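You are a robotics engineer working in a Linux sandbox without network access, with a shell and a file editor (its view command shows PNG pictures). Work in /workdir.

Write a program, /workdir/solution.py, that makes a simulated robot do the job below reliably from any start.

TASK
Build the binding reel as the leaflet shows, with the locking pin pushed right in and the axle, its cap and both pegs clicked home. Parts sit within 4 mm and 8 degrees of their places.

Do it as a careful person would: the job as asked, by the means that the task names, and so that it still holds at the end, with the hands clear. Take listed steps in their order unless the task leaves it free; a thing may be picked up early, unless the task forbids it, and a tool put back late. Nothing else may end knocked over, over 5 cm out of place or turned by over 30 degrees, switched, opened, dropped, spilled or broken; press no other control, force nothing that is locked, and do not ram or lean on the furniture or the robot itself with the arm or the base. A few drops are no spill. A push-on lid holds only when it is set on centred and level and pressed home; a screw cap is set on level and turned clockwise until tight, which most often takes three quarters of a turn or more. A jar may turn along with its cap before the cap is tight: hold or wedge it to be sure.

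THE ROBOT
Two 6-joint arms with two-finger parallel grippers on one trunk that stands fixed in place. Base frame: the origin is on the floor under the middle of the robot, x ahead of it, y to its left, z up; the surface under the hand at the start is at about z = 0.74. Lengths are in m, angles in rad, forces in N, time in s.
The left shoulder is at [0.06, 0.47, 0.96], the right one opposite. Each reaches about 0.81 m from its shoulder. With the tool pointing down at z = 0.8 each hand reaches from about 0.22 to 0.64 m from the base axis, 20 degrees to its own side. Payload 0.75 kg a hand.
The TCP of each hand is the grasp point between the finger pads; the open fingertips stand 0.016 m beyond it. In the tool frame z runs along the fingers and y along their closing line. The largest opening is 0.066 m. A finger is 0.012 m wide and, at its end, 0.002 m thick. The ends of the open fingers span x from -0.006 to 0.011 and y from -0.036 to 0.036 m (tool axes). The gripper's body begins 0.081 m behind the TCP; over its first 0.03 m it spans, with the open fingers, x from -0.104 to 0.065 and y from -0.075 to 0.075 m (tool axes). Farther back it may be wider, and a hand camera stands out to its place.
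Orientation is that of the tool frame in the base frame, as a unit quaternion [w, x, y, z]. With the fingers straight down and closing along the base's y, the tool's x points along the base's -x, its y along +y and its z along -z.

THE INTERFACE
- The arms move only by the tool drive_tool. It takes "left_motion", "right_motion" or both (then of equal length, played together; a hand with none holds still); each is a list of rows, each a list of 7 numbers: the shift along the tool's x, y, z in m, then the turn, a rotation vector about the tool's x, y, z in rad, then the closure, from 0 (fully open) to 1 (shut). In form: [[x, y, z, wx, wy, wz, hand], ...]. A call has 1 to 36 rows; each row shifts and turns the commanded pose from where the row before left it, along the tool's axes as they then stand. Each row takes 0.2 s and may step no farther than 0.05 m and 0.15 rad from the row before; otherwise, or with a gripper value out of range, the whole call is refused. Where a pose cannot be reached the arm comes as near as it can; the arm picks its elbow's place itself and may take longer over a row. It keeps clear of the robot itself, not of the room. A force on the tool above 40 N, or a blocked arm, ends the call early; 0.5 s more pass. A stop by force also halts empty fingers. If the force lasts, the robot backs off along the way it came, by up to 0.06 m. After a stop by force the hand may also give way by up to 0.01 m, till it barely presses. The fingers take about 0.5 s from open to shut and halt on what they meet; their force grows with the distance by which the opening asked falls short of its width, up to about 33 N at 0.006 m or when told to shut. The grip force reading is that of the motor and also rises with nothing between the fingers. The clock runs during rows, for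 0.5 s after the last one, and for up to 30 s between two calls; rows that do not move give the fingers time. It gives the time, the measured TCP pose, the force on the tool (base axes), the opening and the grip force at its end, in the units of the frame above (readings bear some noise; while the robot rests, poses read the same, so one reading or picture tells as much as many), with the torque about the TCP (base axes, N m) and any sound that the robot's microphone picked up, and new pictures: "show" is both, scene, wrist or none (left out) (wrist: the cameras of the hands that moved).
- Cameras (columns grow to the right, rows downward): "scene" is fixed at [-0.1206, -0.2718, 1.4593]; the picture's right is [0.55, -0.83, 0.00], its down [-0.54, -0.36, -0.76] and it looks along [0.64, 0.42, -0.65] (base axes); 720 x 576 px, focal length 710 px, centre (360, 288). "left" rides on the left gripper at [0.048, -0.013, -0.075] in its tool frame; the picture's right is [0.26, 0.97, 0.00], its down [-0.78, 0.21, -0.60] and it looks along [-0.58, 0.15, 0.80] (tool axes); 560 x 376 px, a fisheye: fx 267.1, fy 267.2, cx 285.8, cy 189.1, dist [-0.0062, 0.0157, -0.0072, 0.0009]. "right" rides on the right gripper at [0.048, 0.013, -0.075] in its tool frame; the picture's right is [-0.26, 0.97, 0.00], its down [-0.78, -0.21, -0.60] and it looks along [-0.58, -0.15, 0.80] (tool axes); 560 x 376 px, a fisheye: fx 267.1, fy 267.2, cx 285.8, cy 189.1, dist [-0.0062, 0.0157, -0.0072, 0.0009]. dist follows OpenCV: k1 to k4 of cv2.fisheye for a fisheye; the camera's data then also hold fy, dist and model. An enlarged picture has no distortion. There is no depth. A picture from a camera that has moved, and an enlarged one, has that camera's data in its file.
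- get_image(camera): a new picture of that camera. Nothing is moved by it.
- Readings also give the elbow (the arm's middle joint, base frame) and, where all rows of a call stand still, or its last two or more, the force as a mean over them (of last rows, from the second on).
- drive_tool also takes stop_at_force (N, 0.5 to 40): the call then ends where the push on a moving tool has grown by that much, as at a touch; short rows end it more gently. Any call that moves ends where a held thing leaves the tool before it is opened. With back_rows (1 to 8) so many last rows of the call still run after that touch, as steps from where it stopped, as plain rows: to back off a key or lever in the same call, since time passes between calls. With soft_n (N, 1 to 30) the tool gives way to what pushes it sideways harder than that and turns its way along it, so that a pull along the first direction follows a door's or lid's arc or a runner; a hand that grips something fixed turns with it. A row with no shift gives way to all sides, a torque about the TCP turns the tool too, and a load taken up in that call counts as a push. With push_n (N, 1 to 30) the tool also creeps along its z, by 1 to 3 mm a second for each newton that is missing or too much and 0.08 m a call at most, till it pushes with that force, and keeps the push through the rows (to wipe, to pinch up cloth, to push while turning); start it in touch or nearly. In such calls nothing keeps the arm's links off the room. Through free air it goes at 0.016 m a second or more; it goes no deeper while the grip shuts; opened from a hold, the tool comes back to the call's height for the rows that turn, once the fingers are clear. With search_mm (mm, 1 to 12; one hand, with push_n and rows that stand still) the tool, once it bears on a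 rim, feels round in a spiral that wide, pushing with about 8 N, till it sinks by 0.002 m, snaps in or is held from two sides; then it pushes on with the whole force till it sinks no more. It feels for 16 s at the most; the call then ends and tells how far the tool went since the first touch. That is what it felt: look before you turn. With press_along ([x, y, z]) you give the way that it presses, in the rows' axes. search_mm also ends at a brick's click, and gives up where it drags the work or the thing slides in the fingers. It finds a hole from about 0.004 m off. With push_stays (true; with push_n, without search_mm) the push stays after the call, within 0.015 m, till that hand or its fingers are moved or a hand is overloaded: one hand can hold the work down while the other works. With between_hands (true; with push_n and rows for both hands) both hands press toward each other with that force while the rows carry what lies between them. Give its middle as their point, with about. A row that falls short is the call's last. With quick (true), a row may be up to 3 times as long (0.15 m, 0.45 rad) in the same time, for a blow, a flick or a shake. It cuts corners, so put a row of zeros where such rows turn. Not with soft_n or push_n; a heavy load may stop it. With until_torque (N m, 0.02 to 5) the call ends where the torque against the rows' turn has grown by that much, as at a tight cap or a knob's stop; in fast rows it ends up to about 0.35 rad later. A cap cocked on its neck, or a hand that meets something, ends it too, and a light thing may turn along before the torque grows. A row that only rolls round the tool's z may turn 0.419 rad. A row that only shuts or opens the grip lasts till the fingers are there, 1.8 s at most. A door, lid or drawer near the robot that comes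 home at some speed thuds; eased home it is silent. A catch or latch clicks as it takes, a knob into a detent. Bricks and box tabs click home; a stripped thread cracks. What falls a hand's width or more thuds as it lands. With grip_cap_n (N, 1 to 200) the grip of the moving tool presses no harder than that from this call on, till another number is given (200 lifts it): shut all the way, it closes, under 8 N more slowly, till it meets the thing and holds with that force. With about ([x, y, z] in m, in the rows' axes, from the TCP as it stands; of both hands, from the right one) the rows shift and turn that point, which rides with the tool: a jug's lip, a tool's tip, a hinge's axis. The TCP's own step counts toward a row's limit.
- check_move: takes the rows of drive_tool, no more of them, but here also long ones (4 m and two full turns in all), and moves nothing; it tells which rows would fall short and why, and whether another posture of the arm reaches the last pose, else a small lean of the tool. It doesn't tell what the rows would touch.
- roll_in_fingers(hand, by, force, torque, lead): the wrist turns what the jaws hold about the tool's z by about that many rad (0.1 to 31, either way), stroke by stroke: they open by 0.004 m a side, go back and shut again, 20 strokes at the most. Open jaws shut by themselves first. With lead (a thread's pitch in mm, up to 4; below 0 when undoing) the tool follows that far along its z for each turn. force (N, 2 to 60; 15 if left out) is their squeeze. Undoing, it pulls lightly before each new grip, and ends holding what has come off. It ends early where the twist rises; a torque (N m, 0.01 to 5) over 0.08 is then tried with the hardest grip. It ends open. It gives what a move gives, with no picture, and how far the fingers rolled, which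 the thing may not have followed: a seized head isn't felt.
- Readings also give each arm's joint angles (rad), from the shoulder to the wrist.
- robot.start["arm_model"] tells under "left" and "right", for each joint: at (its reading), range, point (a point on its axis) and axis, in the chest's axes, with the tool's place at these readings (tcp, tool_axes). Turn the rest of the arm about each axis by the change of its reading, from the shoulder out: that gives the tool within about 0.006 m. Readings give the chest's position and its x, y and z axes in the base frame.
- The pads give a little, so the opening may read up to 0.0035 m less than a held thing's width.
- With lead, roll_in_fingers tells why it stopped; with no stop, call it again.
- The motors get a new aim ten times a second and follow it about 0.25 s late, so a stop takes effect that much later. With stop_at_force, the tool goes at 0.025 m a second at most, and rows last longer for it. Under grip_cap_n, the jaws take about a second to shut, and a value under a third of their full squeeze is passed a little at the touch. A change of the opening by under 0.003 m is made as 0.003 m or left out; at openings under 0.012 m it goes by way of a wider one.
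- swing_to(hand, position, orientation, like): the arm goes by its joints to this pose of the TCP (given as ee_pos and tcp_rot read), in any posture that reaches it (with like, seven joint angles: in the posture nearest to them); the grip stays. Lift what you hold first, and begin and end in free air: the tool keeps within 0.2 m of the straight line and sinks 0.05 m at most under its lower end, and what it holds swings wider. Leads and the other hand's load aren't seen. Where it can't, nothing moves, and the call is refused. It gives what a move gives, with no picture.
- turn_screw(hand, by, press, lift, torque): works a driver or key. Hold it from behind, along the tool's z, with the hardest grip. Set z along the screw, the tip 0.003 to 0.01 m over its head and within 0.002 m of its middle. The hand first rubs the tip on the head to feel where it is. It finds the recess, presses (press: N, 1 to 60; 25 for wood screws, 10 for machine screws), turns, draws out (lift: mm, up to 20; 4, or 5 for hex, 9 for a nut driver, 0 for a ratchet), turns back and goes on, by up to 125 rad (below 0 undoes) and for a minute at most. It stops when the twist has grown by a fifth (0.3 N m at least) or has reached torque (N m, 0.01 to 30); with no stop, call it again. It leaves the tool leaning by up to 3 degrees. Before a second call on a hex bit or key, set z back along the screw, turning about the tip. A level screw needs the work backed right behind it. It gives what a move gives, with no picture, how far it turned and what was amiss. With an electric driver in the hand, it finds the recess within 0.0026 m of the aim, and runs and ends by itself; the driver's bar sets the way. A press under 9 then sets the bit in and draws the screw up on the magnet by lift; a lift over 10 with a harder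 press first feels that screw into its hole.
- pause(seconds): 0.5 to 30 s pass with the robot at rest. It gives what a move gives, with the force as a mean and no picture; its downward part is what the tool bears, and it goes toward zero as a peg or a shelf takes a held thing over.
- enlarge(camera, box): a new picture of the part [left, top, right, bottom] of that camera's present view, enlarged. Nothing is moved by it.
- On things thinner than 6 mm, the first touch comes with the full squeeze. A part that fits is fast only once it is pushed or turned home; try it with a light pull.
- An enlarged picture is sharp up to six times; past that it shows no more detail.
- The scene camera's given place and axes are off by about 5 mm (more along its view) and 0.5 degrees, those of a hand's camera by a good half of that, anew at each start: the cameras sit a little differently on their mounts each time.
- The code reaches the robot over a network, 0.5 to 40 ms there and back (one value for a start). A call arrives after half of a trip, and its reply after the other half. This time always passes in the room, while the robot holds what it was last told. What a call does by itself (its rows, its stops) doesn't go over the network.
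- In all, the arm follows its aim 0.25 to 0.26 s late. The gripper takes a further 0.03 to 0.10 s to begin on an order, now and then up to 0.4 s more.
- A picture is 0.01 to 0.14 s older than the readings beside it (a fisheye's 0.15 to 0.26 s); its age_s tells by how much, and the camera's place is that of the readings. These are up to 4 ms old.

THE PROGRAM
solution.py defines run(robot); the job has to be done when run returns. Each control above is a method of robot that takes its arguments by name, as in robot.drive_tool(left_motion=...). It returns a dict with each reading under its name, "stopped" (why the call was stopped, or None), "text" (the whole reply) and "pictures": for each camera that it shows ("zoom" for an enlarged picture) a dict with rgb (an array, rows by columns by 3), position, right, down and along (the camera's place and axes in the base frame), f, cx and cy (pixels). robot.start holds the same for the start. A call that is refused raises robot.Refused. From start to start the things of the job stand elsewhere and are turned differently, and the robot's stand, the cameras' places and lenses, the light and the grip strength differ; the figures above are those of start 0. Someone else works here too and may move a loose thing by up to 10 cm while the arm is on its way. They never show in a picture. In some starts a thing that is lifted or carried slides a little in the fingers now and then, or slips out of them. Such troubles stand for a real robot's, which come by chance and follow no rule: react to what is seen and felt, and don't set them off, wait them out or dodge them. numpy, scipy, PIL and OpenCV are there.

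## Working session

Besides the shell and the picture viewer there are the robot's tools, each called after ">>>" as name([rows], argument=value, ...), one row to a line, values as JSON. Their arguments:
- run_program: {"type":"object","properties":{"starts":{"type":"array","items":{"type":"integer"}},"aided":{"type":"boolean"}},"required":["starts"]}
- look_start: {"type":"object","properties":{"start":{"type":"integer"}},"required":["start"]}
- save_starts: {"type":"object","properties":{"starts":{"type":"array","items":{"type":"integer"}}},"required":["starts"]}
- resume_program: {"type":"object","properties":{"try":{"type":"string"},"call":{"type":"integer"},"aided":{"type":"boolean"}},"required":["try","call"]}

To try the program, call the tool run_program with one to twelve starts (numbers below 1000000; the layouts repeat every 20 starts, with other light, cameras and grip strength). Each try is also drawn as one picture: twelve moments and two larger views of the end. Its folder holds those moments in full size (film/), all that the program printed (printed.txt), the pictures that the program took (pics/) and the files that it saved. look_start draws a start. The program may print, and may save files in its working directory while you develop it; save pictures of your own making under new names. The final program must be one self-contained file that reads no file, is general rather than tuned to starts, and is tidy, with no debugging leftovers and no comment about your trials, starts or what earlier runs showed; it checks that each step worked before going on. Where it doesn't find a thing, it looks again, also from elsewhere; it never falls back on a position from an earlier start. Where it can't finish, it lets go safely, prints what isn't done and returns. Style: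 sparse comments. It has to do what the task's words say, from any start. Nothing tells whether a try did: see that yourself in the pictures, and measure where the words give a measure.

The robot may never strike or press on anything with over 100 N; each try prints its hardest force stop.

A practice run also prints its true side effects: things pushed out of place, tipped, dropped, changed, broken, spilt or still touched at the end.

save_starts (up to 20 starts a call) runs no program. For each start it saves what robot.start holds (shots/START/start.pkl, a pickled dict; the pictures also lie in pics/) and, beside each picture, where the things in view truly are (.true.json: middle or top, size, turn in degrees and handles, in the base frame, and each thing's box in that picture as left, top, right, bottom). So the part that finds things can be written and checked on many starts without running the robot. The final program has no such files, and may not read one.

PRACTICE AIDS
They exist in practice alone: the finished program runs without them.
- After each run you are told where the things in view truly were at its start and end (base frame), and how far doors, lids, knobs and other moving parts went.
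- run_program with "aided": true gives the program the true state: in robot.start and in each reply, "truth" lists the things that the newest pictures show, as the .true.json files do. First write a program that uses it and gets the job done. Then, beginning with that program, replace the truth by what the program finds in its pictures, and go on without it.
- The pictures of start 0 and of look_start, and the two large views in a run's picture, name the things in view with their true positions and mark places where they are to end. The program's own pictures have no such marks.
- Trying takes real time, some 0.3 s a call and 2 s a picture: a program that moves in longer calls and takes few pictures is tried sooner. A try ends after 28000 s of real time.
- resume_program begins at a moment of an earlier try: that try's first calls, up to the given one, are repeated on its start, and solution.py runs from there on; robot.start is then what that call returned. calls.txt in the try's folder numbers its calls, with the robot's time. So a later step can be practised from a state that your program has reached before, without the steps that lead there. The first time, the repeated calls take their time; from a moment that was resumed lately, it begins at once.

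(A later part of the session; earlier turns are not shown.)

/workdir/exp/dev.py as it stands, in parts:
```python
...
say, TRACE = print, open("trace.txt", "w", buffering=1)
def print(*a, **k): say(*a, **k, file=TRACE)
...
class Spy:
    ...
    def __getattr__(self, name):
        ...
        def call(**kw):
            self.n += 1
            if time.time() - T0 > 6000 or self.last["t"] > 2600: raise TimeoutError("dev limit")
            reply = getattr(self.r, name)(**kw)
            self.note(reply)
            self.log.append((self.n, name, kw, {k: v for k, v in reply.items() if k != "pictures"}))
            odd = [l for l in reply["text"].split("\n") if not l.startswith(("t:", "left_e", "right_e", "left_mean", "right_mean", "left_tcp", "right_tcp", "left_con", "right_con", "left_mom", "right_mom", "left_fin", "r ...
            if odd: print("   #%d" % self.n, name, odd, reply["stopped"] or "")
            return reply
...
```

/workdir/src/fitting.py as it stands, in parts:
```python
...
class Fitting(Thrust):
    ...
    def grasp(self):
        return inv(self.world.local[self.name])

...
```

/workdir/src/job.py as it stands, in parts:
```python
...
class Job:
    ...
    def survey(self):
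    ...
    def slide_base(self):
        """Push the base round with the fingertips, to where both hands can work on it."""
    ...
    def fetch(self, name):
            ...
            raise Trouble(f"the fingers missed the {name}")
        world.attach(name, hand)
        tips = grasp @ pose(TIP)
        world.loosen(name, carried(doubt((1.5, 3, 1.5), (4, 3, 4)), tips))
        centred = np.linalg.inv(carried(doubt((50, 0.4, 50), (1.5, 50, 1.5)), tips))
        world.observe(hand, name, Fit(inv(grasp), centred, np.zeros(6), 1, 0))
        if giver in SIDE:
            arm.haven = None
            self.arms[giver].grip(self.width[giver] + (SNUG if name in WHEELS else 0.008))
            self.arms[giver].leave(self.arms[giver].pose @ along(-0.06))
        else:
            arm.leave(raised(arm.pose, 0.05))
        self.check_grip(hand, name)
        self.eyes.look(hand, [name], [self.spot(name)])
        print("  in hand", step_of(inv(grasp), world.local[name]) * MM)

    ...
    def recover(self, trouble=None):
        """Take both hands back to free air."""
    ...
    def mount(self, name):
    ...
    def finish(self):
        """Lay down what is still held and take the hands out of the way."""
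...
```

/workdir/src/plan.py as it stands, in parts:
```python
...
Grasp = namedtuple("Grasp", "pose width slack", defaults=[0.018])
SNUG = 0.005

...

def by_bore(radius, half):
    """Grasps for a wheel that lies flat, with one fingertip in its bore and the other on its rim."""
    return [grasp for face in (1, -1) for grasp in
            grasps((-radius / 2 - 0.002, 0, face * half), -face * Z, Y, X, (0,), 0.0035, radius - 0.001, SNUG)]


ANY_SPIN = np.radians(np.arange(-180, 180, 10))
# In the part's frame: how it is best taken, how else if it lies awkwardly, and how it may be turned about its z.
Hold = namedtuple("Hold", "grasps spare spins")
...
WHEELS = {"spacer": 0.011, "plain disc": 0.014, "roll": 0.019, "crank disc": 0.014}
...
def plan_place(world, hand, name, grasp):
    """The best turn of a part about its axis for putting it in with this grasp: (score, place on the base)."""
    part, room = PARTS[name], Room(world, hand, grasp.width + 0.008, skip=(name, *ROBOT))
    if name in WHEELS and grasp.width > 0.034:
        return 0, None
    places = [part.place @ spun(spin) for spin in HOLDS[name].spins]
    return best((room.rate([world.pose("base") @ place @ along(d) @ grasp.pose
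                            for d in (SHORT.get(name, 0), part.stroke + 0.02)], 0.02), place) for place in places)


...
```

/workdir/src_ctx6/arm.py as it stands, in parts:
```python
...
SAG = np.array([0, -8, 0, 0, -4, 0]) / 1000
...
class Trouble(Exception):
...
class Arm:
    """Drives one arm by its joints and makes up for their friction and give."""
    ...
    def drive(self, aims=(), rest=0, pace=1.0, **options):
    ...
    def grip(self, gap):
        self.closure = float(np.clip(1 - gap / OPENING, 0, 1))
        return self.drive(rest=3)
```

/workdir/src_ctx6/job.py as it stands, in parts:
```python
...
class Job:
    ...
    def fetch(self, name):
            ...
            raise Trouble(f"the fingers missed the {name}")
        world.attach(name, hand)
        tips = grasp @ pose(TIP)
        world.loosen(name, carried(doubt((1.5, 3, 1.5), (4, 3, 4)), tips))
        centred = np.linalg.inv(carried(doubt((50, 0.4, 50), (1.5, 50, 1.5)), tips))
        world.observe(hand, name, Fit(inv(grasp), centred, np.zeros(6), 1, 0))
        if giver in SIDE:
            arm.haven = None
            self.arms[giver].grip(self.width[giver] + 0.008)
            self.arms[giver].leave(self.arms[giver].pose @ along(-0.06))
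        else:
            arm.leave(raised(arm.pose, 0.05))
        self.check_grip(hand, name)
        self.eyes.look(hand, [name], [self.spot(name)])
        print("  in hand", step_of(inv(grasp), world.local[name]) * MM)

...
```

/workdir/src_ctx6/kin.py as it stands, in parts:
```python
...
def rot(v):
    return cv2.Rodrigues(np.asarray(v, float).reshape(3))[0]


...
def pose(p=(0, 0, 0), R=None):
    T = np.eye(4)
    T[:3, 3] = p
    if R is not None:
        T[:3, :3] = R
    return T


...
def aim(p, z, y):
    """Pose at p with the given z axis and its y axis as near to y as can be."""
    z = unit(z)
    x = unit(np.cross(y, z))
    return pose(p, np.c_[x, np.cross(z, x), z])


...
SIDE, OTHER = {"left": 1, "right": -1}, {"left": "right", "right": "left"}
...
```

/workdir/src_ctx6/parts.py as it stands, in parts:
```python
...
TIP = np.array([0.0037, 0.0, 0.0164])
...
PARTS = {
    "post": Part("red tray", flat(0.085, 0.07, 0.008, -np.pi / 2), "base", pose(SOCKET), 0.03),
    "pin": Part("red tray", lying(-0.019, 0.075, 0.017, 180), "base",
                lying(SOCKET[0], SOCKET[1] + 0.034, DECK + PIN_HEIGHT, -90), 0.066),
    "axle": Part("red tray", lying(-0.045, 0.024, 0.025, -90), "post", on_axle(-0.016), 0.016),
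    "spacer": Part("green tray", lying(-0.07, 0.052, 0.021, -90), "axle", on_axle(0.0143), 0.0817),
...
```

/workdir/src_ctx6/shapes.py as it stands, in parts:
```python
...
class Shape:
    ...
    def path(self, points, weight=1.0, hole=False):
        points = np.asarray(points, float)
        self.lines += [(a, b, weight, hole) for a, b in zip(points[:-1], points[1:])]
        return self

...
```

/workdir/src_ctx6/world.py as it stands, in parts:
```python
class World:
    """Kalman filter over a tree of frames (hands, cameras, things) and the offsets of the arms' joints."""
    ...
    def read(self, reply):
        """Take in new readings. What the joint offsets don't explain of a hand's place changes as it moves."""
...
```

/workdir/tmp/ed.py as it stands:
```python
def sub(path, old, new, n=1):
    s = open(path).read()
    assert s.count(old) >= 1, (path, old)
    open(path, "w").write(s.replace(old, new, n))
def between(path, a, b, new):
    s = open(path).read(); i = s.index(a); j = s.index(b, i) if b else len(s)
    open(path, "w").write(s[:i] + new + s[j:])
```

```bash
cd /workdir; cp -r src src_ctx7; cat > tmp/e.py <<'EOF'
exec(open('tmp/ed.py').read())
between('src/plan.py', 'def by_bore', 'ANY_SPIN = ', '''def by_bore(radius, half):
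    """Grasps for a wheel that lies flat, with the corner of one fingertip in its bore and the other on its rim."""
    return [Grasp(aim((-radius / 2 - 0.002, 0, face * (half - 0.0038)), -face * Z, k * X)
                  @ pose(R=rot(Y * 0.45)) @ pose(0.0042 * X - TIP), radius - 0.006, SNUG)
            for face in (1, -1) for k in (1, -1)]


''')
sub('src/plan.py', 'SNUG = 0.005', 'SNUG = 0.01')
sub('src/plan.py', '''    if name in WHEELS and grasp.width > 0.034:
''', '''    if name in WHEELS and name != "spacer" and abs(grasp.pose[2, 1]) < 0.5:
''')
sub('src/job.py', 'self.width[giver] + (SNUG if name in WHEELS else 0.008)', 'self.width[giver] + 0.008')
EOF
python3 tmp/e.py
cat > exp/inject.py <<'EOF'

START = int(os.getcwd().split("start")[-1])
RNG = np.random.default_rng(START + 1000)
TO_DROP = list(RNG.choice(POOL, N_DROP, replace=False))
say("drops", TO_DROP)
DROP = {}
_attach, _follow = World.attach, Arm.follow
def attach(self, name, parent):
    _attach(self, name, parent)
    if parent in SIDE and name in TO_DROP:
        TO_DROP.remove(name); DROP[parent] = "lift" if RNG.random() < .2 else "route"
def follow(self, path, pace=1.0, tries=4):
    plan = DROP.get(self.hand)
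    if plan == "lift" or (plan and len(path) == 21):
        del DROP[self.hand]
        k = int(RNG.integers(1, len(path) - 1)) if len(path) > 2 else 1
        _follow(self, path[:k], pace)
        self.closure = float(1 - min(self.gap + .016, .066) / .066)
        self.drive([q + SAG for q in path[k:k + 2]], 2, pace)
        self.grip(0)
        print("INJECTED", plan, k, self.pose[:3, 3])
        raise Trouble("injected drop")
    return _follow(self, path, pace, tries)
World.attach, Arm.follow = attach, follow

def _run(robot):
    job, failed = Job(robot), []
    job.survey(); job.slide_base()
    for name in PARTS:
        if PARTS[name].host in failed or (name == "bar" and any("peg" in f for f in failed)) or (name == "pin" and "post" in failed):
            failed.append(name); continue
        try:
            job.mount(name)
        except Trouble as t:
            say("GAVE UP", name, t); print("GAVE UP", name, t); failed.append(name)
            job.recover(); job.finish()
    job.finish()
    say("failed", failed)
EOF
cat > exp/pool_all.py <<'EOF'

POOL, N_DROP = list(PARTS), 4
EOF
sed -i 's/time.time() - T0 > 6000 or self.last\["t"\] > 2600/time.time() - T0 > 7000 or self.last["t"] > 3500/' exp/dev.py
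cat tmp/p5.py; ./build.sh exp/dev.py exp/pool_all.py exp/inject.py; cat src/kin.py | sed -n 1,145p
```

```text
# coverage of dropped parts
exec(open('/workdir/tmp/p1.py').read().split("if __na"+"me__=='__main__':\n  for s in map")[0])
rest=lambda W,h: W.joints_for(h,aim((0.3,0.47*SIDE[h]-0.05,1.04),-Z,Y))
def dropped(name,seed):
    rng=np.random.default_rng(seed); s=int(rng.choice([0,1,2,3,4,5,10,11,12,13,16,19]))
    W=world_of(s); G=W.pose('green tray'); W.local['base']=STATION.setdefault(s,None) if STATION.get(s) is not None else base_station(W); STATION[s]=W.local['base']
    for h in SIDE: W.q[h]=rest(W,h)
    for n,p in PARTS.items():
        if n==name: break
        W.put(n,'base',p.place,doubt(1,1))
    a,b=W.pose(name)[:3,3],(W.pose('base')@PARTS[name].place@along(PARTS[name].stroke))[:3,3]
    W.put(name,None,NOWHERE,doubt(1,1)); bodies=W.bodies(); R=resting_poses(name)
    downs=np.array([T[2,:3] for T in R]); kinds=np.unique(downs.round(2),axis=0); k=kinds[rng.integers(len(kinds))]
    if 'peg' in name or name=='post': k=kinds[np.abs(kinds[:,2])<.5][rng.integers((np.abs(kinds[:,2])<.5).sum())]
    R=[T for T,d in zip(R,downs) if np.allclose(d.round(2),k)]
    while True:
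        p=a+rng.uniform()*(b-a)+rng.normal(size=3)*.04; p[2]=support_height(bodies,p)
        T=pose(p)@R[rng.integers(len(R))]; P=at(raised(T,.0005),SHAPES[name].skin)
        low=at(T,SHAPES[name].corners); 
        if all(sh.clearance(at(inv(N),P)).min()>0 for o,(sh,N) in bodies.items() if o!=name) and abs(p[0]-G[0,3])<.19 and all(support_height(bodies,p+.5*(c-p))==p[2] for c in low[::5]): break
    W.put(name,None,T,doubt(1,1)); return s,W,k
STATION={}
def chain_of(W,name):
    sc,ch=Choices(W,name).pick(W.pose(name))
    if not ch: return 'NONE'
    out=''; h,G=ch
    for i in range(4):
        out+=h[0].upper(); W.put(name,h,inv(G.pose),doubt(1,1)); W.gap[h]=G.width; W.gap[OTHER[h]]=.066
        s2=plan_place(W,h,name,G)[0]
        if s2>0: return out+'%.1f'%s2
        sc,ch=Choices(W,name).hand_over()
        if not ch: return out+'-NOPASS'
        h,G=OTHER[h],ch[1]
    return out+'LOOP'
if __name__=='__main__':
  for name in sys.argv[2:]:
    print(name,end=': ',flush=True); t=time.time()
    for seed in range(int(sys.argv[1])):
        s,W,k=dropped(name,seed); p=W.pose(name)[:3,3]; r=chain_of(W,name)
        print(r+(f'[{seed} L{s} {k} {p}]' if 'NO' in r or 'LOOP' in r else ''),end=' ',flush=True)
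    print('%.0fs'%(time.time()-t))
import copy
from collections import namedtuple
from functools import cached_property, lru_cache

import numpy as np
import cv2
from scipy import fft
from scipy.spatial import ConvexHull
from scipy.spatial.transform import Rotation

X, Y, Z = np.eye(3)


def rot(v):
    return cv2.Rodrigues(np.asarray(v, float).reshape(3))[0]


def rotvec(R):
    return Rotation.from_matrix(R).as_rotvec()


def unit(v):
    v = np.asarray(v, float)
    return v / (np.linalg.norm(v, axis=-1, keepdims=True) + 1e-12)


def pose(p=(0, 0, 0), R=None):
    T = np.eye(4)
    T[:3, 3] = p
    if R is not None:
        T[:3, :3] = R
    return T


def flat(x, y, z, yaw):
    return pose((x, y, z), rot(Z * yaw))


def along(d):
    return pose(Z * d)


def spun(a):
    return pose(R=rot(Z * a))


def inv(T):
    return pose(-T[:3, :3].T @ T[:3, 3], T[:3, :3].T)


def at(T, p):
    return np.asarray(p, float) @ T[:3, :3].T + T[:3, 3]


def yaw_of(T):
    return np.arctan2(T[1, 0], T[0, 0])


def wrap(a):
    return (a + np.pi) % (2 * np.pi) - np.pi


def apart(A, B):
    """Shift and turn that lead from pose B to pose A, in the common axes."""
    return np.r_[A[:3, 3] - B[:3, 3], rotvec(A[:3, :3] @ B[:3, :3].T)]


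def nudged(T, d):
    return pose(T[:3, 3] + d[:3], rot(d[3:]) @ T[:3, :3])


def raised(T, height):
    return along(height) @ T


def level(T):
    return flat(T[0, 3], T[1, 3], TABLE, yaw_of(T))


def aim(p, z, y):
    """Pose at p with the given z axis and its y axis as near to y as can be."""
    z = unit(z)
    x = unit(np.cross(y, z))
    return pose(p, np.c_[x, np.cross(z, x), z])


UPPER, BEND, FORE, WRIST = 0.30585, 0.19595, 0.3, 0.1997
SIDE, OTHER = {"left": 1, "right": -1}, {"left": "right", "right": "left"}
LOW = np.array([-2.0, -1.7, 0.1, -2.8, 0.15, -2.85])
HIGH = np.array([2.0, 1.2, 2.9, 2.8, 2.1, 2.85])


def shoulder(hand):
    return np.array([0.06, 0.47 * SIDE[hand], 0.96])


def chain(hand, q):
    """Tool pose, joint points and joint axes at these six joint angles."""
    s, o = SIDE[hand], shoulder(hand)
    R1 = rot(-s * q[0] * Z)
    elbow = o + R1 @ rot(Y * (q[1] + BEND)) @ Z * UPPER
    R3 = R1 @ rot(Y * (q[1] + q[2]))
    wrist = elbow + R3[:, 2] * FORE
    R4 = R3 @ rot(-s * q[3] * Z)
    R5 = R4 @ rot(Y * q[4])
    R6 = R5 @ rot(-s * q[5] * Z)
    axes = np.array([-s * Z, R1[:, 1], R1[:, 1], -s * R3[:, 2], R4[:, 1], -s * R5[:, 2]])
    return pose(wrist + R5[:, 2] * WRIST, R6), np.array([o, o, elbow, wrist, wrist, wrist]), axes


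def fk(hand, q):
    return chain(hand, q)[0]


def jacobian(hand, q):
    T, points, axes = chain(hand, q)
    return np.c_[np.cross(axes, T[:3, 3] - points), axes].T


def ik(hand, T, margin=0.0):
    """Joint angles for a tool pose, with the elbow up and the wrist not flipped; None if out of reach."""
    s = SIDE[hand]
    w = T[:3, 3] - T[:3, 2] * WRIST - shoulder(hand)
    r, d = np.hypot(w[0], w[1]), np.linalg.norm(w)
    if not 0.1 < d < UPPER + FORE - 0.002 - margin:
        return None
    q1 = -s * np.arctan2(w[1], w[0])
    upper = np.arctan2(r, w[2]) - np.arccos((UPPER ** 2 + d * d - FORE ** 2) / (2 * UPPER * d))
    fore = np.arctan2(r - UPPER * np.sin(upper), w[2] - UPPER * np.cos(upper)) % (2 * np.pi)
    M = (rot(-s * q1 * Z) @ rot(Y * fore)).T @ T[:3, :3]
    q = np.array([q1, upper - BEND, fore - upper + BEND, -s * np.arctan2(M[1, 2], M[0, 2]),
                  np.arccos(np.clip(M[2, 2], -1, 1)), -s * np.arctan2(M[2, 1], -M[2, 0])])
    return q if (q > LOW + 10 * margin).all() and (q < HIGH - 10 * margin).all() else None


def read_pose(reply, hand):
    return pose(reply[hand + "_ee_pos"], Rotation.from_quat(np.roll(reply[hand + "_tcp_rot"], -1)).as_matrix())


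def read_joints(reply, hand):
    """The six joint angles, refined by the tool's pose, which is given with more digits."""
    q = np.delete(reply[hand + "_joint angles"], 2)
    weight = np.repeat([5.5, 0.75], 3)
    A = np.vstack([jacobian(hand, q) * weight[:, None], np.eye(6)])
    return q + np.linalg.lstsq(A, np.r_[apart(read_pose(reply, hand), fk(hand, q)) * weight, np.zeros(6)], None)[0]
```

>>> run_program(starts=[42,44,46,47,49,55,57,58,41,50,52,56], aided=true)

```text
start 42: the program ran to its end; ended at 1043 s after 752 calls; force stops 0; side effects: none; picture: runs/040_start42/film.png
truly, at the start (base frame, m): reel base middle [0.41, 0.207, 0.766], turned 170.0 degrees; reel post middle [0.545, 0.542, 0.808], turned -111.0 degrees; locking pin middle [0.405, 0.586, 0.757], turned -106.0 degrees; spacer middle [0.359, -0.112, 0.761], turned -153.0 degrees; plain disc middle [0.497, -0.059, 0.803], turned -156.0 degrees; binding roll middle [0.508, -0.125, 0.786], turned -153.0 degrees; crank disc middle [0.522, -0.205, 0.803], turned 100.0 degrees; guide bar middle [0.442, 0.477, 0.754], turned -109.0 degrees; reel axle middle [0.394, 0.482, 0.765], turned -106.0 degrees; axle cap middle [0.373, -0.192, 0.762], turned 103.0 degrees; guide peg middle [0.535, 0.451, 0.776], turned -106.0 degrees; guide peg middle [0.519, 0.393, 0.776], turned -106.0 degrees; green parts tray middle [0.437, -0.151, 0.755], turned -80.0 degrees
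truly, at the end (base frame, m): reel base middle [0.401, 0.146, 0.766], turned 173.0 degrees; reel post middle [0.477, 0.114, 0.822], turned -7.0 degrees; locking pin middle [0.478, 0.123, 0.778], turned 173.0 degrees; plain disc middle [0.438, 0.119, 0.861], turned 83.0 degrees; binding roll middle [0.419, 0.121, 0.86], turned 83.0 degrees; crank disc middle [0.385, 0.125, 0.859], turned 81.0 degrees; guide bar middle [0.432, 0.204, 0.799], turned 173.0 degrees; axle cap middle [0.383, 0.126, 0.86], turned 81.0 degrees; guide peg middle [0.458, 0.201, 0.779], turned 63.0 degrees; guide peg middle [0.407, 0.207, 0.778], turned 83.0 degrees; red parts tray middle [0.44, 0.5, 0.754], turned -107.0 degrees
drops [np.str_('post'), np.str_('plain disc'), np.str_('spacer'), np.str_('crank disc')]
failed []
Trying again: injected drop.
 END

start 44: the program ran to its end; ended at 779 s after 494 calls; force stops 0; side effects: none; picture: runs/040_start44/film.png
truly, at the start (base frame, m): reel base middle [0.451, 0.225, 0.766], turned -58.0 degrees; reel post middle [0.579, 0.61, 0.808], turned -96.0 degrees; locking pin middle [0.432, 0.615, 0.757], turned -90.0 degrees; spacer middle [0.415, -0.053, 0.761], turned -162.0 degrees; plain disc middle [0.559, -0.021, 0.803], turned -165.0 degrees; binding roll middle [0.56, -0.088, 0.786], turned -162.0 degrees; crank disc middle [0.562, -0.169, 0.803], turned 91.0 degrees; guide bar middle [0.524, 0.49, 0.754], turned -90.0 degrees; reel axle middle [0.449, 0.512, 0.765], turned -91.0 degrees; axle cap middle [0.416, -0.135, 0.762], turned 94.0 degrees; guide peg middle [0.594, 0.52, 0.776], turned -90.0 degrees; guide peg middle [0.594, 0.46, 0.776], turned -90.0 degrees; green parts tray middle [0.486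, -0.104, 0.755], turned -89.0 degrees
truly, at the end (base frame, m): reel base middle [0.458, 0.151, 0.766], turned 176.0 degrees; reel post middle [0.537, 0.123, 0.822], turned 173.0 degrees; locking pin middle [0.538, 0.133, 0.777], turned 177.0 degrees; spacer middle [0.415, -0.053, 0.761], turned -162.0 degrees; plain disc middle [0.559, -0.021, 0.803], turned -165.0 degrees; binding roll middle [0.56, -0.088, 0.786], turned -162.0 degrees; crank disc middle [0.562, -0.169, 0.803], turned 91.0 degrees; guide bar middle [0.487, 0.212, 0.798], turned 177.0 degrees; reel axle middle [0.447, 0.512, 0.765], turned -91.0 degrees; axle cap middle [0.416, -0.135, 0.762], turned 94.0 degrees; guide peg middle [0.512, 0.21, 0.778], turned 129.0 degrees; guide peg middle [0.461, 0.213, 0.778], turned -100.0 degrees; red parts tray middle [0.493, 0.54, 0.754], turned -90.0 degrees
drops [np.str_('post'), np.str_('cap'), np.str_('axle'), np.str_('second peg')]
GAVE UP axle the axle lies where the fingers can't take it
failed ['axle', 'spacer', 'plain disc', 'roll', 'crank disc', 'cap']
Trying again: the base didn't slide as expected.
 Trying again: the left arm was stopped: stopped in row 5 (left hand): the held thing left the tool; the commanded pose is now the measured one.
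 Trying again: the axle lies where the fingers can't take it.
 Trying again: the axle lies where the fingers can't take it.
 END

start 46: the program ran to its end; ended at 2001 s after 866 calls; force stops 0; side effects: none; picture: runs/040_start46/film.png
truly, at the start (base frame, m): reel base middle [0.478, 0.188, 0.766], turned 119.0 degrees; reel post middle [0.529, 0.56, 0.808], turned -95.0 degrees; locking pin middle [0.382, 0.565, 0.757], turned -90.0 degrees; spacer middle [0.368, -0.096, 0.761], turned -158.0 degrees; plain disc middle [0.51, -0.056, 0.803], turned -161.0 degrees; binding roll middle [0.515, -0.123, 0.786], turned -158.0 degrees; crank disc middle [0.521, -0.204, 0.803], turned 95.0 degrees; guide bar middle [0.441, 0.494, 0.754], turned -104.0 degrees; reel axle middle [0.399, 0.462, 0.765], turned -91.0 degrees; axle cap middle [0.374, -0.178, 0.762], turned 98.0 degrees; guide peg middle [0.544, 0.47, 0.776], turned -90.0 degrees; guide peg middle [0.544, 0.41, 0.776], turned -90.0 degrees; green parts tray middle [0.442, -0.143, 0.755], turned -86.0 degrees
truly, at the end (base frame, m): reel base middle [0.414, 0.105, 0.766], turned 171.0 degrees; reel post middle [0.489, 0.071, 0.822], turned -10.0 degrees; locking pin middle [0.491, 0.08, 0.778], turned 171.0 degrees; spacer middle [0.462, 0.076, 0.861], turned 78.0 degrees; plain disc middle [0.45, 0.078, 0.86], turned 81.0 degrees; binding roll middle [0.43, 0.081, 0.86], turned 80.0 degrees; crank disc middle [0.398, 0.086, 0.859], turned 79.0 degrees; guide bar middle [0.44, 0.494, 0.754], turned -104.0 degrees; reel axle middle [0.44, 0.079, 0.861], turned -95.0 degrees; axle cap middle [0.396, 0.086, 0.86], turned 78.0 degrees; guide peg middle [0.543, 0.47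, 0.776], turned -90.0 degrees; guide peg middle [0.423, 0.167, 0.778], turned 100.0 degrees; red parts tray middle [0.443, 0.49, 0.754], turned -90.0 degrees
drops [np.str_('bar'), np.str_('post'), np.str_('first peg'), np.str_('plain disc')]
GAVE UP first peg the first peg is nowhere to be seen
failed ['first peg', 'bar']
Trying again: the right arm was stopped: stopped in row 6 (right hand): the held thing left the tool; the commanded pose is now the measured one.
 Trying again: injected drop.
 Trying again: the first peg is nowhere to be seen.
 Trying again: the first peg is nowhere to be seen.
 END

start 47: the program ran to its end; ended at 2348 s after 1058 calls; force stops 0; side effects: none; picture: runs/040_start47/film.png
truly, at the start (base frame, m): reel base middle [0.533, 0.214, 0.766], turned -110.0 degrees; reel post middle [0.58, 0.611, 0.808], turned -101.0 degrees; locking pin middle [0.434, 0.629, 0.757], turned -95.0 degrees; spacer middle [0.414, -0.083, 0.761], turned -162.0 degrees; plain disc middle [0.558, -0.053, 0.803], turned -165.0 degrees; binding roll middle [0.559, -0.12, 0.786], turned -162.0 degrees; crank disc middle [0.56, -0.201, 0.803], turned 91.0 degrees; guide bar middle [0.511, 0.552, 0.754], turned -86.0 degrees; reel axle middle [0.442, 0.525, 0.765], turned -96.0 degrees; axle cap middle [0.415, -0.165, 0.762], turned 94.0 degrees; guide peg middle [0.587, 0.52, 0.776], turned -95.0 degrees; guide peg middle [0.581, 0.46, 0.776], turned -95.0 degrees; green parts tray middle [0.484, -0.134, 0.755], turned -89.0 degrees
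truly, at the end (base frame, m): reel base middle [0.452, 0.119, 0.766], turned 172.0 degrees; reel post middle [0.527, 0.086, 0.822], turned -8.0 degrees; locking pin middle [0.529, 0.095, 0.778], turned 173.0 degrees; plain disc middle [0.489, 0.092, 0.861], turned 83.0 degrees; binding roll middle [0.469, 0.094, 0.86], turned 82.0 degrees; crank disc middle [0.436, 0.099, 0.859], turned 81.0 degrees; guide bar middle [0.51, 0.552, 0.754], turned -86.0 degrees; axle cap middle [0.434, 0.099, 0.86], turned 80.0 degrees; guide peg middle [0.586, 0.519, 0.776], turned -95.0 degrees; guide peg middle [0.458, 0.18, 0.778], turned -131.0 degrees; red parts tray middle [0.488, 0.549, 0.754], turned -95.0 degrees
drops [np.str_('first peg'), np.str_('bar'), np.str_('pin'), np.str_('plain disc')]
GAVE UP first peg the first peg is nowhere to be seen
failed ['first peg', 'bar']
Trying again: injected drop.
 Trying again: the first peg is nowhere to be seen.
 Trying again: the first peg is nowhere to be seen.
 END

start 49: the program ran to its end; ended at 1099 s after 745 calls; force stops 1, the hardest at 45 N; side effects: none; picture: runs/040_start49/film.png
truly, at the start (base frame, m): reel base middle [0.434, 0.262, 0.766], turned -86.0 degrees; reel post middle [0.529, 0.66, 0.808], turned -96.0 degrees; locking pin middle [0.382, 0.665, 0.757], turned -90.0 degrees; spacer middle [0.372, 0.011, 0.761], turned -164.0 degrees; plain disc middle [0.517, 0.038, 0.803], turned -167.0 degrees; binding roll middle [0.516, -0.029, 0.786], turned -164.0 degrees; crank disc middle [0.515, -0.11, 0.803], turned 89.0 degrees; guide bar middle [0.474, 0.588, 0.754], turned -99.0 degrees; reel axle middle [0.399, 0.562, 0.765], turned -91.0 degrees; axle cap middle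 [0.37, -0.071, 0.762], turned 92.0 degrees; guide peg middle [0.544, 0.57, 0.776], turned -90.0 degrees; guide peg middle [0.544, 0.51, 0.776], turned -90.0 degrees; green parts tray middle [0.441, -0.042, 0.755], turned -91.0 degrees; red parts tray middle [0.444, 0.59, 0.754], turned -90.0 degrees
truly, at the end (base frame, m): reel base middle [0.386, 0.211, 0.766], turned -177.0 degrees; reel post middle [0.466, 0.194, 0.822], turned 3.0 degrees; locking pin middle [0.466, 0.203, 0.778], turned -177.0 degrees; spacer middle [0.439, 0.192, 0.861], turned -85.0 degrees; plain disc middle [0.427, 0.191, 0.861], turned -85.0 degrees; binding roll middle [0.406, 0.19, 0.86], turned -85.0 degrees; crank disc middle [0.373, 0.188, 0.859], turned 93.0 degrees; guide bar middle [0.472, 0.588, 0.754], turned -99.0 degrees; reel axle middle [0.417, 0.191, 0.861], turned 77.0 degrees; axle cap middle [0.372, 0.188, 0.86], turned 93.0 degrees; guide peg middle [0.432, 0.275, 0.779], turned 104.0 degrees; guide peg middle [0.38, 0.272, 0.778], turned 122.0 degrees; red parts tray middle [0.442, 0.59, 0.754], turned -90.0 degrees
drops [np.str_('crank disc'), np.str_('cap'), np.str_('first peg'), np.str_('axle')]
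GAVE UP bar the bar lies where the fingers can't take it
failed ['bar']
Trying again: the left arm was stopped: stopped in row 4 (left hand): the force on the tool passed its limit at 45 N (the readings are from after the  Trying again: the bar lies where the fingers can't take it.
 Trying again: the bar lies where the fingers can't take it.
 END

start 55: the program ran to its end; ended at 669 s after 287 calls; force stops 0; side effects: none; picture: runs/040_start55/film.png
truly, at the start (base frame, m): reel base middle [0.477, 0.205, 0.766], turned -156.0 degrees; reel post middle [0.579, 0.61, 0.808], turned -96.0 degrees; locking pin middle [0.432, 0.615, 0.757], turned -90.0 degrees; spacer middle [0.416, -0.036, 0.761], turned -168.0 degrees; plain disc middle [0.563, -0.021, 0.803], turned -171.0 degrees; binding roll middle [0.557, -0.088, 0.786], turned -168.0 degrees; crank disc middle [0.549, -0.169, 0.803], turned 85.0 degrees; guide bar middle [0.509, 0.511, 0.754], turned -72.0 degrees; reel axle middle [0.449, 0.512, 0.765], turned -91.0 degrees; axle cap middle [0.408, -0.118, 0.762], turned 88.0 degrees; guide peg middle [0.594, 0.52, 0.776], turned -90.0 degrees; guide peg middle [0.594, 0.46, 0.776], turned -90.0 degrees; green parts tray middle [0.481, -0.095, 0.755], turned -95.0 degrees; red parts tray middle [0.494, 0.54, 0.754], turned -90.0 degrees
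truly, at the end (base frame, m): reel base middle [0.449, 0.143, 0.766], turned 175.0 degrees; reel post middle [0.558, 0.608, 0.788], turned -180.0 degrees; locking pin middle [0.433, 0.613, 0.757], turned -91.0 degrees; spacer middle [0.416, -0.036, 0.761], turned -168.0 degrees; plain disc middle [0.563, -0.021, 0.803], turned -171.0 degrees; binding roll middle [0.557, -0.088, 0.786], turned -168.0 degrees; crank disc middle [0.549, -0.169, 0.803], turned 85.0 degrees; guide bar middle [0.508, 0.508, 0.754], turned -73.0 degrees; reel axle middle [0.448, 0.51, 0.765], turned -91.0 degrees; axle cap middle [0.408, -0.118, 0.762], turned 88.0 degrees; guide peg middle [0.539, 0.514, 0.755], turned -23.0 degrees; guide peg middle [0.452, 0.205, 0.779], turned -53.0 degrees; red parts tray middle [0.494, 0.537, 0.754], turned -91.0 degrees
drops [np.str_('spacer'), np.str_('post'), np.str_('cap'), np.str_('plain disc')]
GAVE UP post the post and its place couldn't be seen together
GAVE UP first peg the first peg lies where the fingers can't take it
failed ['post', 'pin', 'axle', 'spacer', 'plain disc', 'roll', 'crank disc', 'cap', 'first peg', 'bar']
Trying again: the post and its place couldn't be seen together.
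 Trying again: the post and its place couldn't be seen together.
 Trying again: the first peg lies where the fingers can't take it.
 Trying again: the first peg lies where the fingers can't take it.
 END

start 57: the program ran to its end; ended at 1117 s after 790 calls; force stops 0; side effects: none; picture: runs/040_start57/film.png
truly, at the start (base frame, m): reel base middle [0.46, 0.248, 0.766], turned 152.0 degrees; reel post middle [0.564, 0.604, 0.808], turned -94.0 degrees; locking pin middle [0.417, 0.606, 0.757], turned -89.0 degrees; spacer middle [0.417, -0.091, 0.761], turned -155.0 degrees; plain disc middle [0.556, -0.043, 0.803], turned -158.0 degrees; binding roll middle [0.565, -0.11, 0.786], turned -155.0 degrees; crank disc middle [0.576, -0.19, 0.803], turned 98.0 degrees; guide bar middle [0.489, 0.493, 0.754], turned -88.0 degrees; reel axle middle [0.436, 0.504, 0.765], turned -89.0 degrees; axle cap middle [0.427, -0.172, 0.762], turned 101.0 degrees; guide peg middle [0.581, 0.515, 0.776], turned -89.0 degrees; guide peg middle [0.583, 0.455, 0.776], turned -89.0 degrees; green parts tray middle [0.493, -0.133, 0.755], turned -82.0 degrees; red parts tray middle [0.481, 0.533, 0.754], turned -89.0 degrees; binding reel leaflet middle [0.807, 0.26, 0.873], turned -85.0 degrees
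truly, at the end (base frame, m): reel base middle [0.44, 0.122, 0.766], turned 178.0 degrees; reel post middle [0.518, 0.098, 0.822], turned -2.0 degrees; locking pin middle [0.519, 0.107, 0.778], turned 178.0 degrees; spacer middle [0.492, 0.099, 0.861], turned 86.0 degrees; plain disc middle [0.479, 0.099, 0.861], turned 88.0 degrees; binding roll middle [0.459, 0.1, 0.86], turned 88.0 degrees; crank disc middle [0.426, 0.101, 0.859], turned 87.0 degrees; guide bar middle [0.487, 0.493, 0.754], turned -88.0 degrees; reel axle middle [0.469, 0.099, 0.861], turned -89.0 degrees; axle cap middle [0.424, 0.101, 0.86], turned 85.0 degrees; guide peg middle [0.492, 0.183, 0.779], turned -114.0 degrees; guide peg middle [0.44, 0.183, 0.778], turned 121.0 degrees; red parts tray middle [0.479, 0.532, 0.754], turned -89.0 degrees
drops [np.str_('spacer'), np.str_('second peg'), np.str_('roll'), np.str_('crank disc')]
GAVE UP bar the fingers missed the bar
failed ['bar']
Trying again: the fingers missed the bar.
 Trying again: the fingers missed the bar.
 END

start 58: the program ran to its end; ended at 1043 s after 756 calls; force stops 0; side effects: none; picture: runs/040_start58/film.png
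truly, at the start (base frame, m): reel base middle [0.417, 0.146, 0.766], turned -153.0 degrees; reel post middle [0.534, 0.546, 0.808], turned -99.0 degrees; locking pin middle [0.388, 0.559, 0.757], turned -93.0 degrees; spacer middle [0.369, -0.095, 0.761], turned -162.0 degrees; plain disc middle [0.514, -0.063, 0.803], turned -165.0 degrees; binding roll middle [0.515, -0.13, 0.786], turned -162.0 degrees; crank disc middle [0.516, -0.211, 0.803], turned 91.0 degrees; guide bar middle [0.447, 0.458, 0.754], turned 85.0 degrees; reel axle middle [0.399, 0.455, 0.765], turned -94.0 degrees; axle cap middle [0.371, -0.177, 0.762], turned 94.0 degrees; guide peg middle [0.544, 0.455, 0.776], turned -93.0 degrees; guide peg middle [0.54, 0.395, 0.776], turned -93.0 degrees; green parts tray middle [0.44, -0.146, 0.755], turned -89.0 degrees
truly, at the end (base frame, m): reel base middle [0.403, 0.127, 0.766], turned 168.0 degrees; reel post middle [0.476, 0.089, 0.822], turned -12.0 degrees; locking pin middle [0.478, 0.099, 0.778], turned 168.0 degrees; plain disc middle [0.436, 0.098, 0.86], turned 79.0 degrees; binding roll middle [0.417, 0.102, 0.86], turned 78.0 degrees; crank disc middle [0.384, 0.108, 0.859], turned 78.0 degrees; guide bar middle [0.439, 0.183, 0.798], turned 168.0 degrees; axle cap middle [0.383, 0.109, 0.86], turned 75.0 degrees; guide peg middle [0.464, 0.178, 0.778], turned -131.0 degrees; guide peg middle [0.413, 0.188, 0.778], turned 92.0 degrees; red parts tray middle [0.444, 0.481, 0.754], turned -93.0 degrees
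drops [np.str_('plain disc'), np.str_('pin'), np.str_('post'), np.str_('cap')]
failed []
END

start 41: the program ran to its end; ended at 765 s after 482 calls; force stops 0; side effects: none; picture: runs/040_start41/film.png
truly, at the start (base frame, m): reel base middle [0.451, 0.174, 0.766], turned 27.0 degrees; reel post middle [0.538, 0.56, 0.808], turned -99.0 degrees; locking pin middle [0.392, 0.573, 0.757], turned -93.0 degrees; spacer middle [0.383, -0.095, 0.761], turned -170.0 degrees; plain disc middle [0.53, -0.084, 0.803], turned -173.0 degrees; binding roll middle [0.522, -0.151, 0.786], turned -170.0 degrees; crank disc middle [0.512, -0.231, 0.803], turned 83.0 degrees; guide bar middle [0.468, 0.49, 0.754], turned -17.0 degrees; reel axle middle [0.403, 0.469, 0.765], turned -94.0 degrees; axle cap middle [0.373, -0.177, 0.762], turned 86.0 degrees; guide peg middle [0.548, 0.469, 0.776], turned -93.0 degrees; guide peg middle [0.545, 0.409, 0.776], turned -93.0 degrees; green parts tray middle [0.446, -0.156, 0.755], turned -97.0 degrees
truly, at the end (base frame, m): reel base middle [0.393, 0.092, 0.766], turned 173.0 degrees; reel post middle [0.47, 0.061, 0.822], turned 163.0 degrees; locking pin middle [0.471, 0.07, 0.777], turned 173.0 degrees; spacer middle [0.383, -0.095, 0.761], turned -170.0 degrees; plain disc middle [0.53, -0.084, 0.803], turned -173.0 degrees; binding roll middle [0.522, -0.151, 0.786], turned -170.0 degrees; crank disc middle [0.512, -0.231, 0.803], turned 83.0 degrees; guide bar middle [0.424, 0.15, 0.798], turned -7.0 degrees; reel axle middle [0.375, 0.05, 0.769], turned 83.0 degrees; axle cap middle [0.373, -0.177, 0.762], turned 86.0 degrees; guide peg middle [0.45, 0.148, 0.779], turned 109.0 degrees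; guide peg middle [0.398, 0.154, 0.778], turned 100.0 degrees; red parts tray middle [0.447, 0.495, 0.754], turned -93.0 degrees
drops [np.str_('first peg'), np.str_('plain disc'), np.str_('spacer'), np.str_('cap')]
GAVE UP axle the axle lies where the fingers can't take it
failed ['axle', 'spacer', 'plain disc', 'roll', 'crank disc', 'cap']
Trying again: the left arm was stopped: stopped in row 21 (left hand): the held thing left the tool; the commanded pose is now the measured one.
 Trying again: the axle lies where the fingers can't take it.
 Trying again: the axle lies where the fingers can't take it.
 END

start 50: the program ran to its end; ended at 2128 s after 1236 calls; force stops 4, the hardest at 44 N; side effects: none; picture: runs/040_start50/film.png
truly, at the start (base frame, m): reel base middle [0.426, 0.271, 0.766], turned -59.0 degrees; reel post middle [0.479, 0.66, 0.808], turned -96.0 degrees; locking pin middle [0.332, 0.665, 0.757], turned -90.0 degrees; spacer middle [0.32, 0.009, 0.761], turned -165.0 degrees; plain disc middle [0.466, 0.032, 0.803], turned -168.0 degrees; binding roll middle [0.463, -0.035, 0.786], turned -165.0 degrees; crank disc middle [0.459, -0.116, 0.803], turned 88.0 degrees; guide bar middle [0.407, 0.606, 0.754], turned -95.0 degrees; reel axle middle [0.349, 0.562, 0.765], turned -91.0 degrees; axle cap middle [0.316, -0.072, 0.762], turned 91.0 degrees; guide peg middle [0.494, 0.57, 0.776], turned -90.0 degrees; guide peg middle [0.494, 0.51, 0.776], turned -90.0 degrees; green parts tray middle [0.387, -0.046, 0.755], turned -93.0 degrees; binding reel leaflet middle [0.7, 0.281, 0.873], turned -89.0 degrees
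truly, at the end (base frame, m): reel base middle [0.353, 0.203, 0.766], turned -180.0 degrees; reel post middle [0.432, 0.182, 0.822], turned 0.0 degrees; locking pin middle [0.433, 0.194, 0.778], turned 179.0 degrees; spacer middle [0.32, 0.009, 0.761], turned -165.0 degrees; plain disc middle [0.466, 0.032, 0.803], turned -168.0 degrees; binding roll middle [0.463, -0.035, 0.786], turned -165.0 degrees; crank disc middle [0.459, -0.116, 0.803], turned 88.0 degrees; guide bar middle [0.378, 0.265, 0.798], turned 1.0 degrees; reel axle middle [0.381, 0.181, 0.859], turned 81.0 degrees; axle cap middle [0.316, -0.072, 0.762], turned 91.0 degrees; guide peg middle [0.403, 0.265, 0.778], turned 64.0 degrees; guide peg middle [0.351, 0.265, 0.778], turned 64.0 degrees; red parts tray middle [0.393, 0.59, 0.754], turned -90.0 degrees
drops [np.str_('spacer'), np.str_('plain disc'), np.str_('second peg'), np.str_('axle')]
GAVE UP axle the axle won't go home
failed ['axle', 'spacer', 'plain disc', 'roll', 'crank disc', 'cap']
Trying again: no room to hold the base down.
 Trying again: the right arm fell short.
 Trying again: the right arm fell short.
 Trying again: the right arm was stopped: stopped in row 3 (right hand): the force on the tool passed its limit at 40 N (the readings are from after th END

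start 52: the program ran to its end; ended at 1702 s after 592 calls; force stops 1, the hardest at 40 N; side effects: none; picture: runs/040_start52/film.png
truly, at the start (base frame, m): reel base middle [0.483, 0.308, 0.766], turned -94.0 degrees; reel post middle [0.579, 0.66, 0.808], turned -96.0 degrees; locking pin middle [0.432, 0.665, 0.757], turned -90.0 degrees; spacer middle [0.416, 0.02, 0.761], turned -161.0 degrees; plain disc middle [0.56, 0.054, 0.803], turned -163.0 degrees; binding roll middle [0.563, -0.013, 0.786], turned -161.0 degrees; crank disc middle [0.566, -0.094, 0.803], turned 93.0 degrees; guide bar middle [0.522, 0.561, 0.754], turned -105.0 degrees; reel axle middle [0.449, 0.562, 0.765], turned -91.0 degrees; axle cap middle [0.419, -0.062, 0.762], turned 95.0 degrees; guide peg middle [0.594, 0.57, 0.776], turned -90.0 degrees; guide peg middle [0.594, 0.51, 0.776], turned -90.0 degrees; green parts tray middle [0.488, -0.029, 0.755], turned -88.0 degrees
truly, at the end (base frame, m): reel base middle [0.445, 0.208, 0.766], turned -176.0 degrees; reel post middle [0.527, 0.192, 0.822], turned 179.0 degrees; locking pin middle [0.526, 0.201, 0.777], turned -176.0 degrees; spacer middle [0.414, 0.015, 0.761], turned -176.0 degrees; plain disc middle [0.557, 0.053, 0.803], turned 177.0 degrees; binding roll middle [0.561, -0.014, 0.786], turned -178.0 degrees; crank disc middle [0.565, -0.095, 0.803], turned 93.0 degrees; guide bar middle [0.519, 0.561, 0.754], turned -106.0 degrees; reel axle middle [0.409, 0.418, 0.747], turned 66.0 degrees; axle cap middle [0.418, -0.067, 0.762], turned -177.0 degrees; guide peg middle [0.491, 0.273, 0.778], turned 127.0 degrees; guide peg middle [0.59, 0.509, 0.776], turned -89.0 degrees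; red parts tray middle [0.491, 0.59, 0.754], turned -90.0 degrees
drops [np.str_('roll'), np.str_('second peg'), np.str_('axle'), np.str_('bar')]
GAVE UP axle the fingers missed the axle
GAVE UP second peg the second peg is nowhere to be seen
failed ['axle', 'spacer', 'plain disc', 'roll', 'crank disc', 'cap', 'second peg', 'bar']
Trying again: the fingers missed the axle.
 Trying again: injected drop.
 Trying again: the second peg is nowhere to be seen.
 Trying again: the second peg is nowhere to be seen.
 END

start 56: the program ran to its end; ended at 1161 s after 794 calls; force stops 0; side effects: none; picture: runs/040_start56/film.png
truly, at the start (base frame, m): reel base middle [0.479, 0.109, 0.766], turned 133.0 degrees; reel post middle [0.544, 0.494, 0.808], turned -110.0 degrees; locking pin middle [0.402, 0.535, 0.757], turned -104.0 degrees; spacer middle [0.36, -0.18, 0.761], turned -163.0 degrees; plain disc middle [0.505, -0.151, 0.803], turned -166.0 degrees; binding roll middle [0.505, -0.218, 0.786], turned -163.0 degrees; crank disc middle [0.504, -0.299, 0.803], turned 90.0 degrees; guide bar middle [0.466, 0.434, 0.754], turned 26.0 degrees; reel axle middle [0.393, 0.431, 0.765], turned -105.0 degrees; axle cap middle [0.36, -0.262, 0.762], turned 93.0 degrees; guide peg middle [0.536, 0.403, 0.776], turned -104.0 degrees; guide peg middle [0.521, 0.345, 0.776], turned -104.0 degrees; green parts tray middle [0.43, -0.232, 0.755], turned -90.0 degrees; binding reel leaflet middle [0.778, 0.099, 0.873], turned -82.0 degrees
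truly, at the end (base frame, m): reel base middle [0.406, 0.128, 0.766], turned 174.0 degrees; reel post middle [0.483, 0.098, 0.822], turned -6.0 degrees; locking pin middle [0.484, 0.107, 0.778], turned 175.0 degrees; plain disc middle [0.444, 0.102, 0.86], turned 84.0 degrees; binding roll middle [0.424, 0.104, 0.86], turned 84.0 degrees; crank disc middle [0.391, 0.107, 0.859], turned 81.0 degrees; guide bar middle [0.438, 0.186, 0.798], turned -7.0 degrees; axle cap middle [0.389, 0.107, 0.86], turned 83.0 degrees; guide peg middle [0.463, 0.184, 0.778], turned -138.0 degrees; guide peg middle [0.411, 0.189, 0.778], turned -141.0 degrees; red parts tray middle [0.443, 0.447, 0.754], turned -104.0 degrees; green parts tray middle [0.43, -0.232, 0.755], turned -90.0 degrees
drops [np.str_('pin'), np.str_('roll'), np.str_('bar'), np.str_('first peg')]
failed []
END
```

```bash
cd /workdir; for r in runs/040_start*; do echo "=== $r"; grep -E "^(INJECTED|GAVE|Trying|== |SEARCH)" $r/trace.txt | cut -c1-110 | awk '{ if ($1=="==") printf "[%s %s] ", $2, $3; else print }' | sed 's/Trying again: /T:/' | head -50; echo; done | cut -c1-220 | head -230
```

```text
=== runs/040_start41
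SEARCH green tray (0.45, -0.1)
SEARCH red tray (0.45, 0.5)
SEARCH base (0.45, 0.2)
SEARCH bar [0.46 0.49 0.75]
[survey call] [slid call] [post call] [pin call] T:the left arm was stopped: stopped in row 21 (left hand): the held thing left the tool; the comma
SEARCH axle [0.39 0.07 0.86]
T:the axle lies where the fingers can't take it.
T:the axle lies where the fingers can't take it.
[axle call] GAVE UP axle the axle lies where the fingers can't take it
[first peg] [second peg] [bar call] [end call] 
=== runs/040_start42
SEARCH green tray (0.45, -0.1)
SEARCH red tray (0.45, 0.5)
SEARCH base (0.45, 0.2)
SEARCH bar [0.45 0.5  0.75]
[survey call] [slid call] INJECTED lift 1 [0.55 0.54 0.87]
T:injected drop.
[post call] [pin call] [axle call] [spacer call] [plain disc] [roll call] [crank disc] [cap call] [first peg] [second peg] [bar call] [end call] 
=== runs/040_start44
SEARCH green tray (0.45, -0.1)
SEARCH red tray (0.45, 0.5)
SEARCH base (0.45, 0.2)
SEARCH bar [0.49 0.54 0.75]
[survey call] T:the base didn't slide as expected.
SEARCH base [0.5  0.24 0.77]
[slid call] [post call] [pin call] T:the left arm was stopped: stopped in row 5 (left hand): the held thing left the tool; the comman
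SEARCH axle [0.45 0.51 0.81]
T:the axle lies where the fingers can't take it.
T:the axle lies where the fingers can't take it.
[axle call] GAVE UP axle the axle lies where the fingers can't take it
[first peg] [second peg] [bar call] [end call] 
=== runs/040_start46
SEARCH green tray (0.45, -0.1)
SEARCH red tray (0.45, 0.5)
SEARCH base (0.45, 0.2)
SEARCH bar [0.44 0.49 0.75]
[survey call] [slid call] [post call] [pin call] [axle call] [spacer call] [plain disc] [roll call] T:the right arm was stopped: stopped in row 6 (right hand): the held thing left the tool; the comm
SEARCH crank disc [ 0.51 -0.2   0.85]
[crank disc] [cap call] INJECTED lift 1 [0.53 0.48 0.83]
T:injected drop.
SEARCH first peg [0.51 0.5  0.81]
T:the first peg is nowhere to be seen.
SEARCH first peg [ 0.39  0.2  -0.97]
T:the first peg is nowhere to be seen.
SEARCH first peg [ 0.39  0.2  -0.97]
[first peg] GAVE UP first peg the first peg is nowhere to be seen
[second peg] [end call] 
=== runs/040_start47
SEARCH green tray (0.45, -0.1)
SEARCH red tray (0.45, 0.5)
SEARCH base (0.45, 0.2)
SEARCH bar [0.48 0.54 0.75]
[survey call] [slid call] [post call] [pin call] [axle call] [spacer call] [plain disc] [roll call] [crank disc] [cap call] INJECTED lift 1 [0.57 0.53 0.83]
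T:injected drop.
SEARCH first peg [0.56 0.54 0.81]
T:the first peg is nowhere to be seen.
SEARCH first peg [ 0.39  0.2  -0.97]
T:the first peg is nowhere to be seen.
SEARCH first peg [ 0.39  0.2  -0.97]
[first peg] GAVE UP first peg the first peg is nowhere to be seen
[second peg] [end call] 
=== runs/040_start49
SEARCH green tray (0.45, -0.1)
SEARCH red tray (0.45, 0.5)
SEARCH base (0.45, 0.2)
SEARCH bar [0.44 0.59 0.75]
[survey call] [slid call] [post call] [pin call] [axle call] [spacer call] [plain disc] T:the left arm was stopped: stopped in row 4 (left hand): the force on the tool passed its limit a
[roll call] [crank disc] [cap call] [first peg] [second peg] T:the bar lies where the fingers can't take it.
T:the bar lies where the fingers can't take it.
[bar call] GAVE UP bar the bar lies where the fingers can't take it
[end call] 
=== runs/040_start50
SEARCH green tray (0.45, -0.1)
SEARCH red tray (0.45, 0.5)
SEARCH base (0.45, 0.2)
SEARCH bar [0.39 0.59 0.75]
[survey call] T:the base didn't slide as expected.
SEARCH base [0.32 0.21 0.77]
[slid call] [post call] T:the fingers missed the pin.
[pin call] T:no room to hold the base down.
T:the right arm fell short.
T:the right arm fell short.
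T:the right arm was stopped: stopped in row 3 (right hand): the force on the tool passed its limit
[axle call] GAVE UP axle the axle won't go home
[first peg] [second peg] [bar call] [end call] 
=== runs/040_start52
SEARCH green tray (0.45, -0.1)
SEARCH red tray (0.45, 0.5)
SEARCH base (0.45, 0.2)
SEARCH bar [0.5  0.59 0.75]
[survey call] [slid call] [post call] [pin call] T:the left arm was stopped: stopped in row 12 (left hand): the held thing left the tool; the comma
SEARCH axle [0.42 0.42 0.8 ]
T:the fingers missed the axle.
T:the fingers missed the axle.
[axle call] GAVE UP axle the fingers missed the axle
[first peg] INJECTED lift 1 [0.6  0.51 0.83]
T:injected drop.
SEARCH second peg [0.59 0.49 0.83]
T:the second peg is nowhere to be seen.
SEARCH second peg [ 0.39  0.2  -0.97]
T:the second peg is nowhere to be seen.
SEARCH second peg [ 0.39  0.2  -0.97]
[second peg] GAVE UP second peg the second peg is nowhere to be seen
[end call] 
=== runs/040_start55
SEARCH green tray (0.45, -0.1)
SEARCH red tray (0.45, 0.5)
SEARCH base (0.45, 0.2)
SEARCH bar [0.49 0.55 0.75]
[survey call] [slid call] INJECTED lift 1 [0.58 0.61 0.87]
T:injected drop.
SEARCH base [0.44 0.14 0.77]
[slid call] T:the post and its place couldn't be seen together.
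SEARCH base [0.44 0.14 0.77]
[slid call] T:the post and its place couldn't be seen together.
SEARCH base [0.44 0.14 0.77]
[slid call] [post call] GAVE UP post the post and its place couldn't be seen together
SEARCH first peg [0.59 0.52 0.78]
T:the first peg lies where the fingers can't take it.
T:the first peg lies where the fingers can't take it.
[first peg] GAVE UP first peg the first peg lies where the fingers can't take it
SEARCH second peg [0.59 0.46 0.78]
[second peg] [end call] 
=== runs/040_start56
SEARCH green tray (0.45, -0.1)
SEARCH red tray (0.45, 0.5)
SEARCH base (0.45, 0.2)
SEARCH bar [0.45 0.45 0.75]
[survey call] [slid call] [post call] [pin call] [axle call] [spacer call] [plain disc] [roll call] [crank disc] [cap call] [first peg] [second peg] [bar call] [end call] 
=== runs/040_start57
SEARCH green tray (0.45, -0.1)
SEARCH red tray (0.45, 0.5)
SEARCH base (0.45, 0.2)
SEARCH bar [0.48 0.54 0.75]
[survey call] [slid call] [post call] [pin call] [axle call] [spacer call] [plain disc] [roll call] [crank disc] [cap call] [first peg] [second peg] T:the fingers missed the bar.
T:the fingers missed the bar.
[bar call] GAVE UP bar the fingers missed the bar
[end call] 
=== runs/040_start58
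SEARCH green tray (0.45, -0.1)
SEARCH red tray (0.45, 0.5)
SEARCH base (0.45, 0.2)
SEARCH bar [0.44 0.47 0.75]
[survey call] [slid call] [post call] [pin call] [axle call] [spacer call] [plain disc] [roll call] [crank disc] [cap call] [first peg] [second peg] [bar call] [end call] 
```

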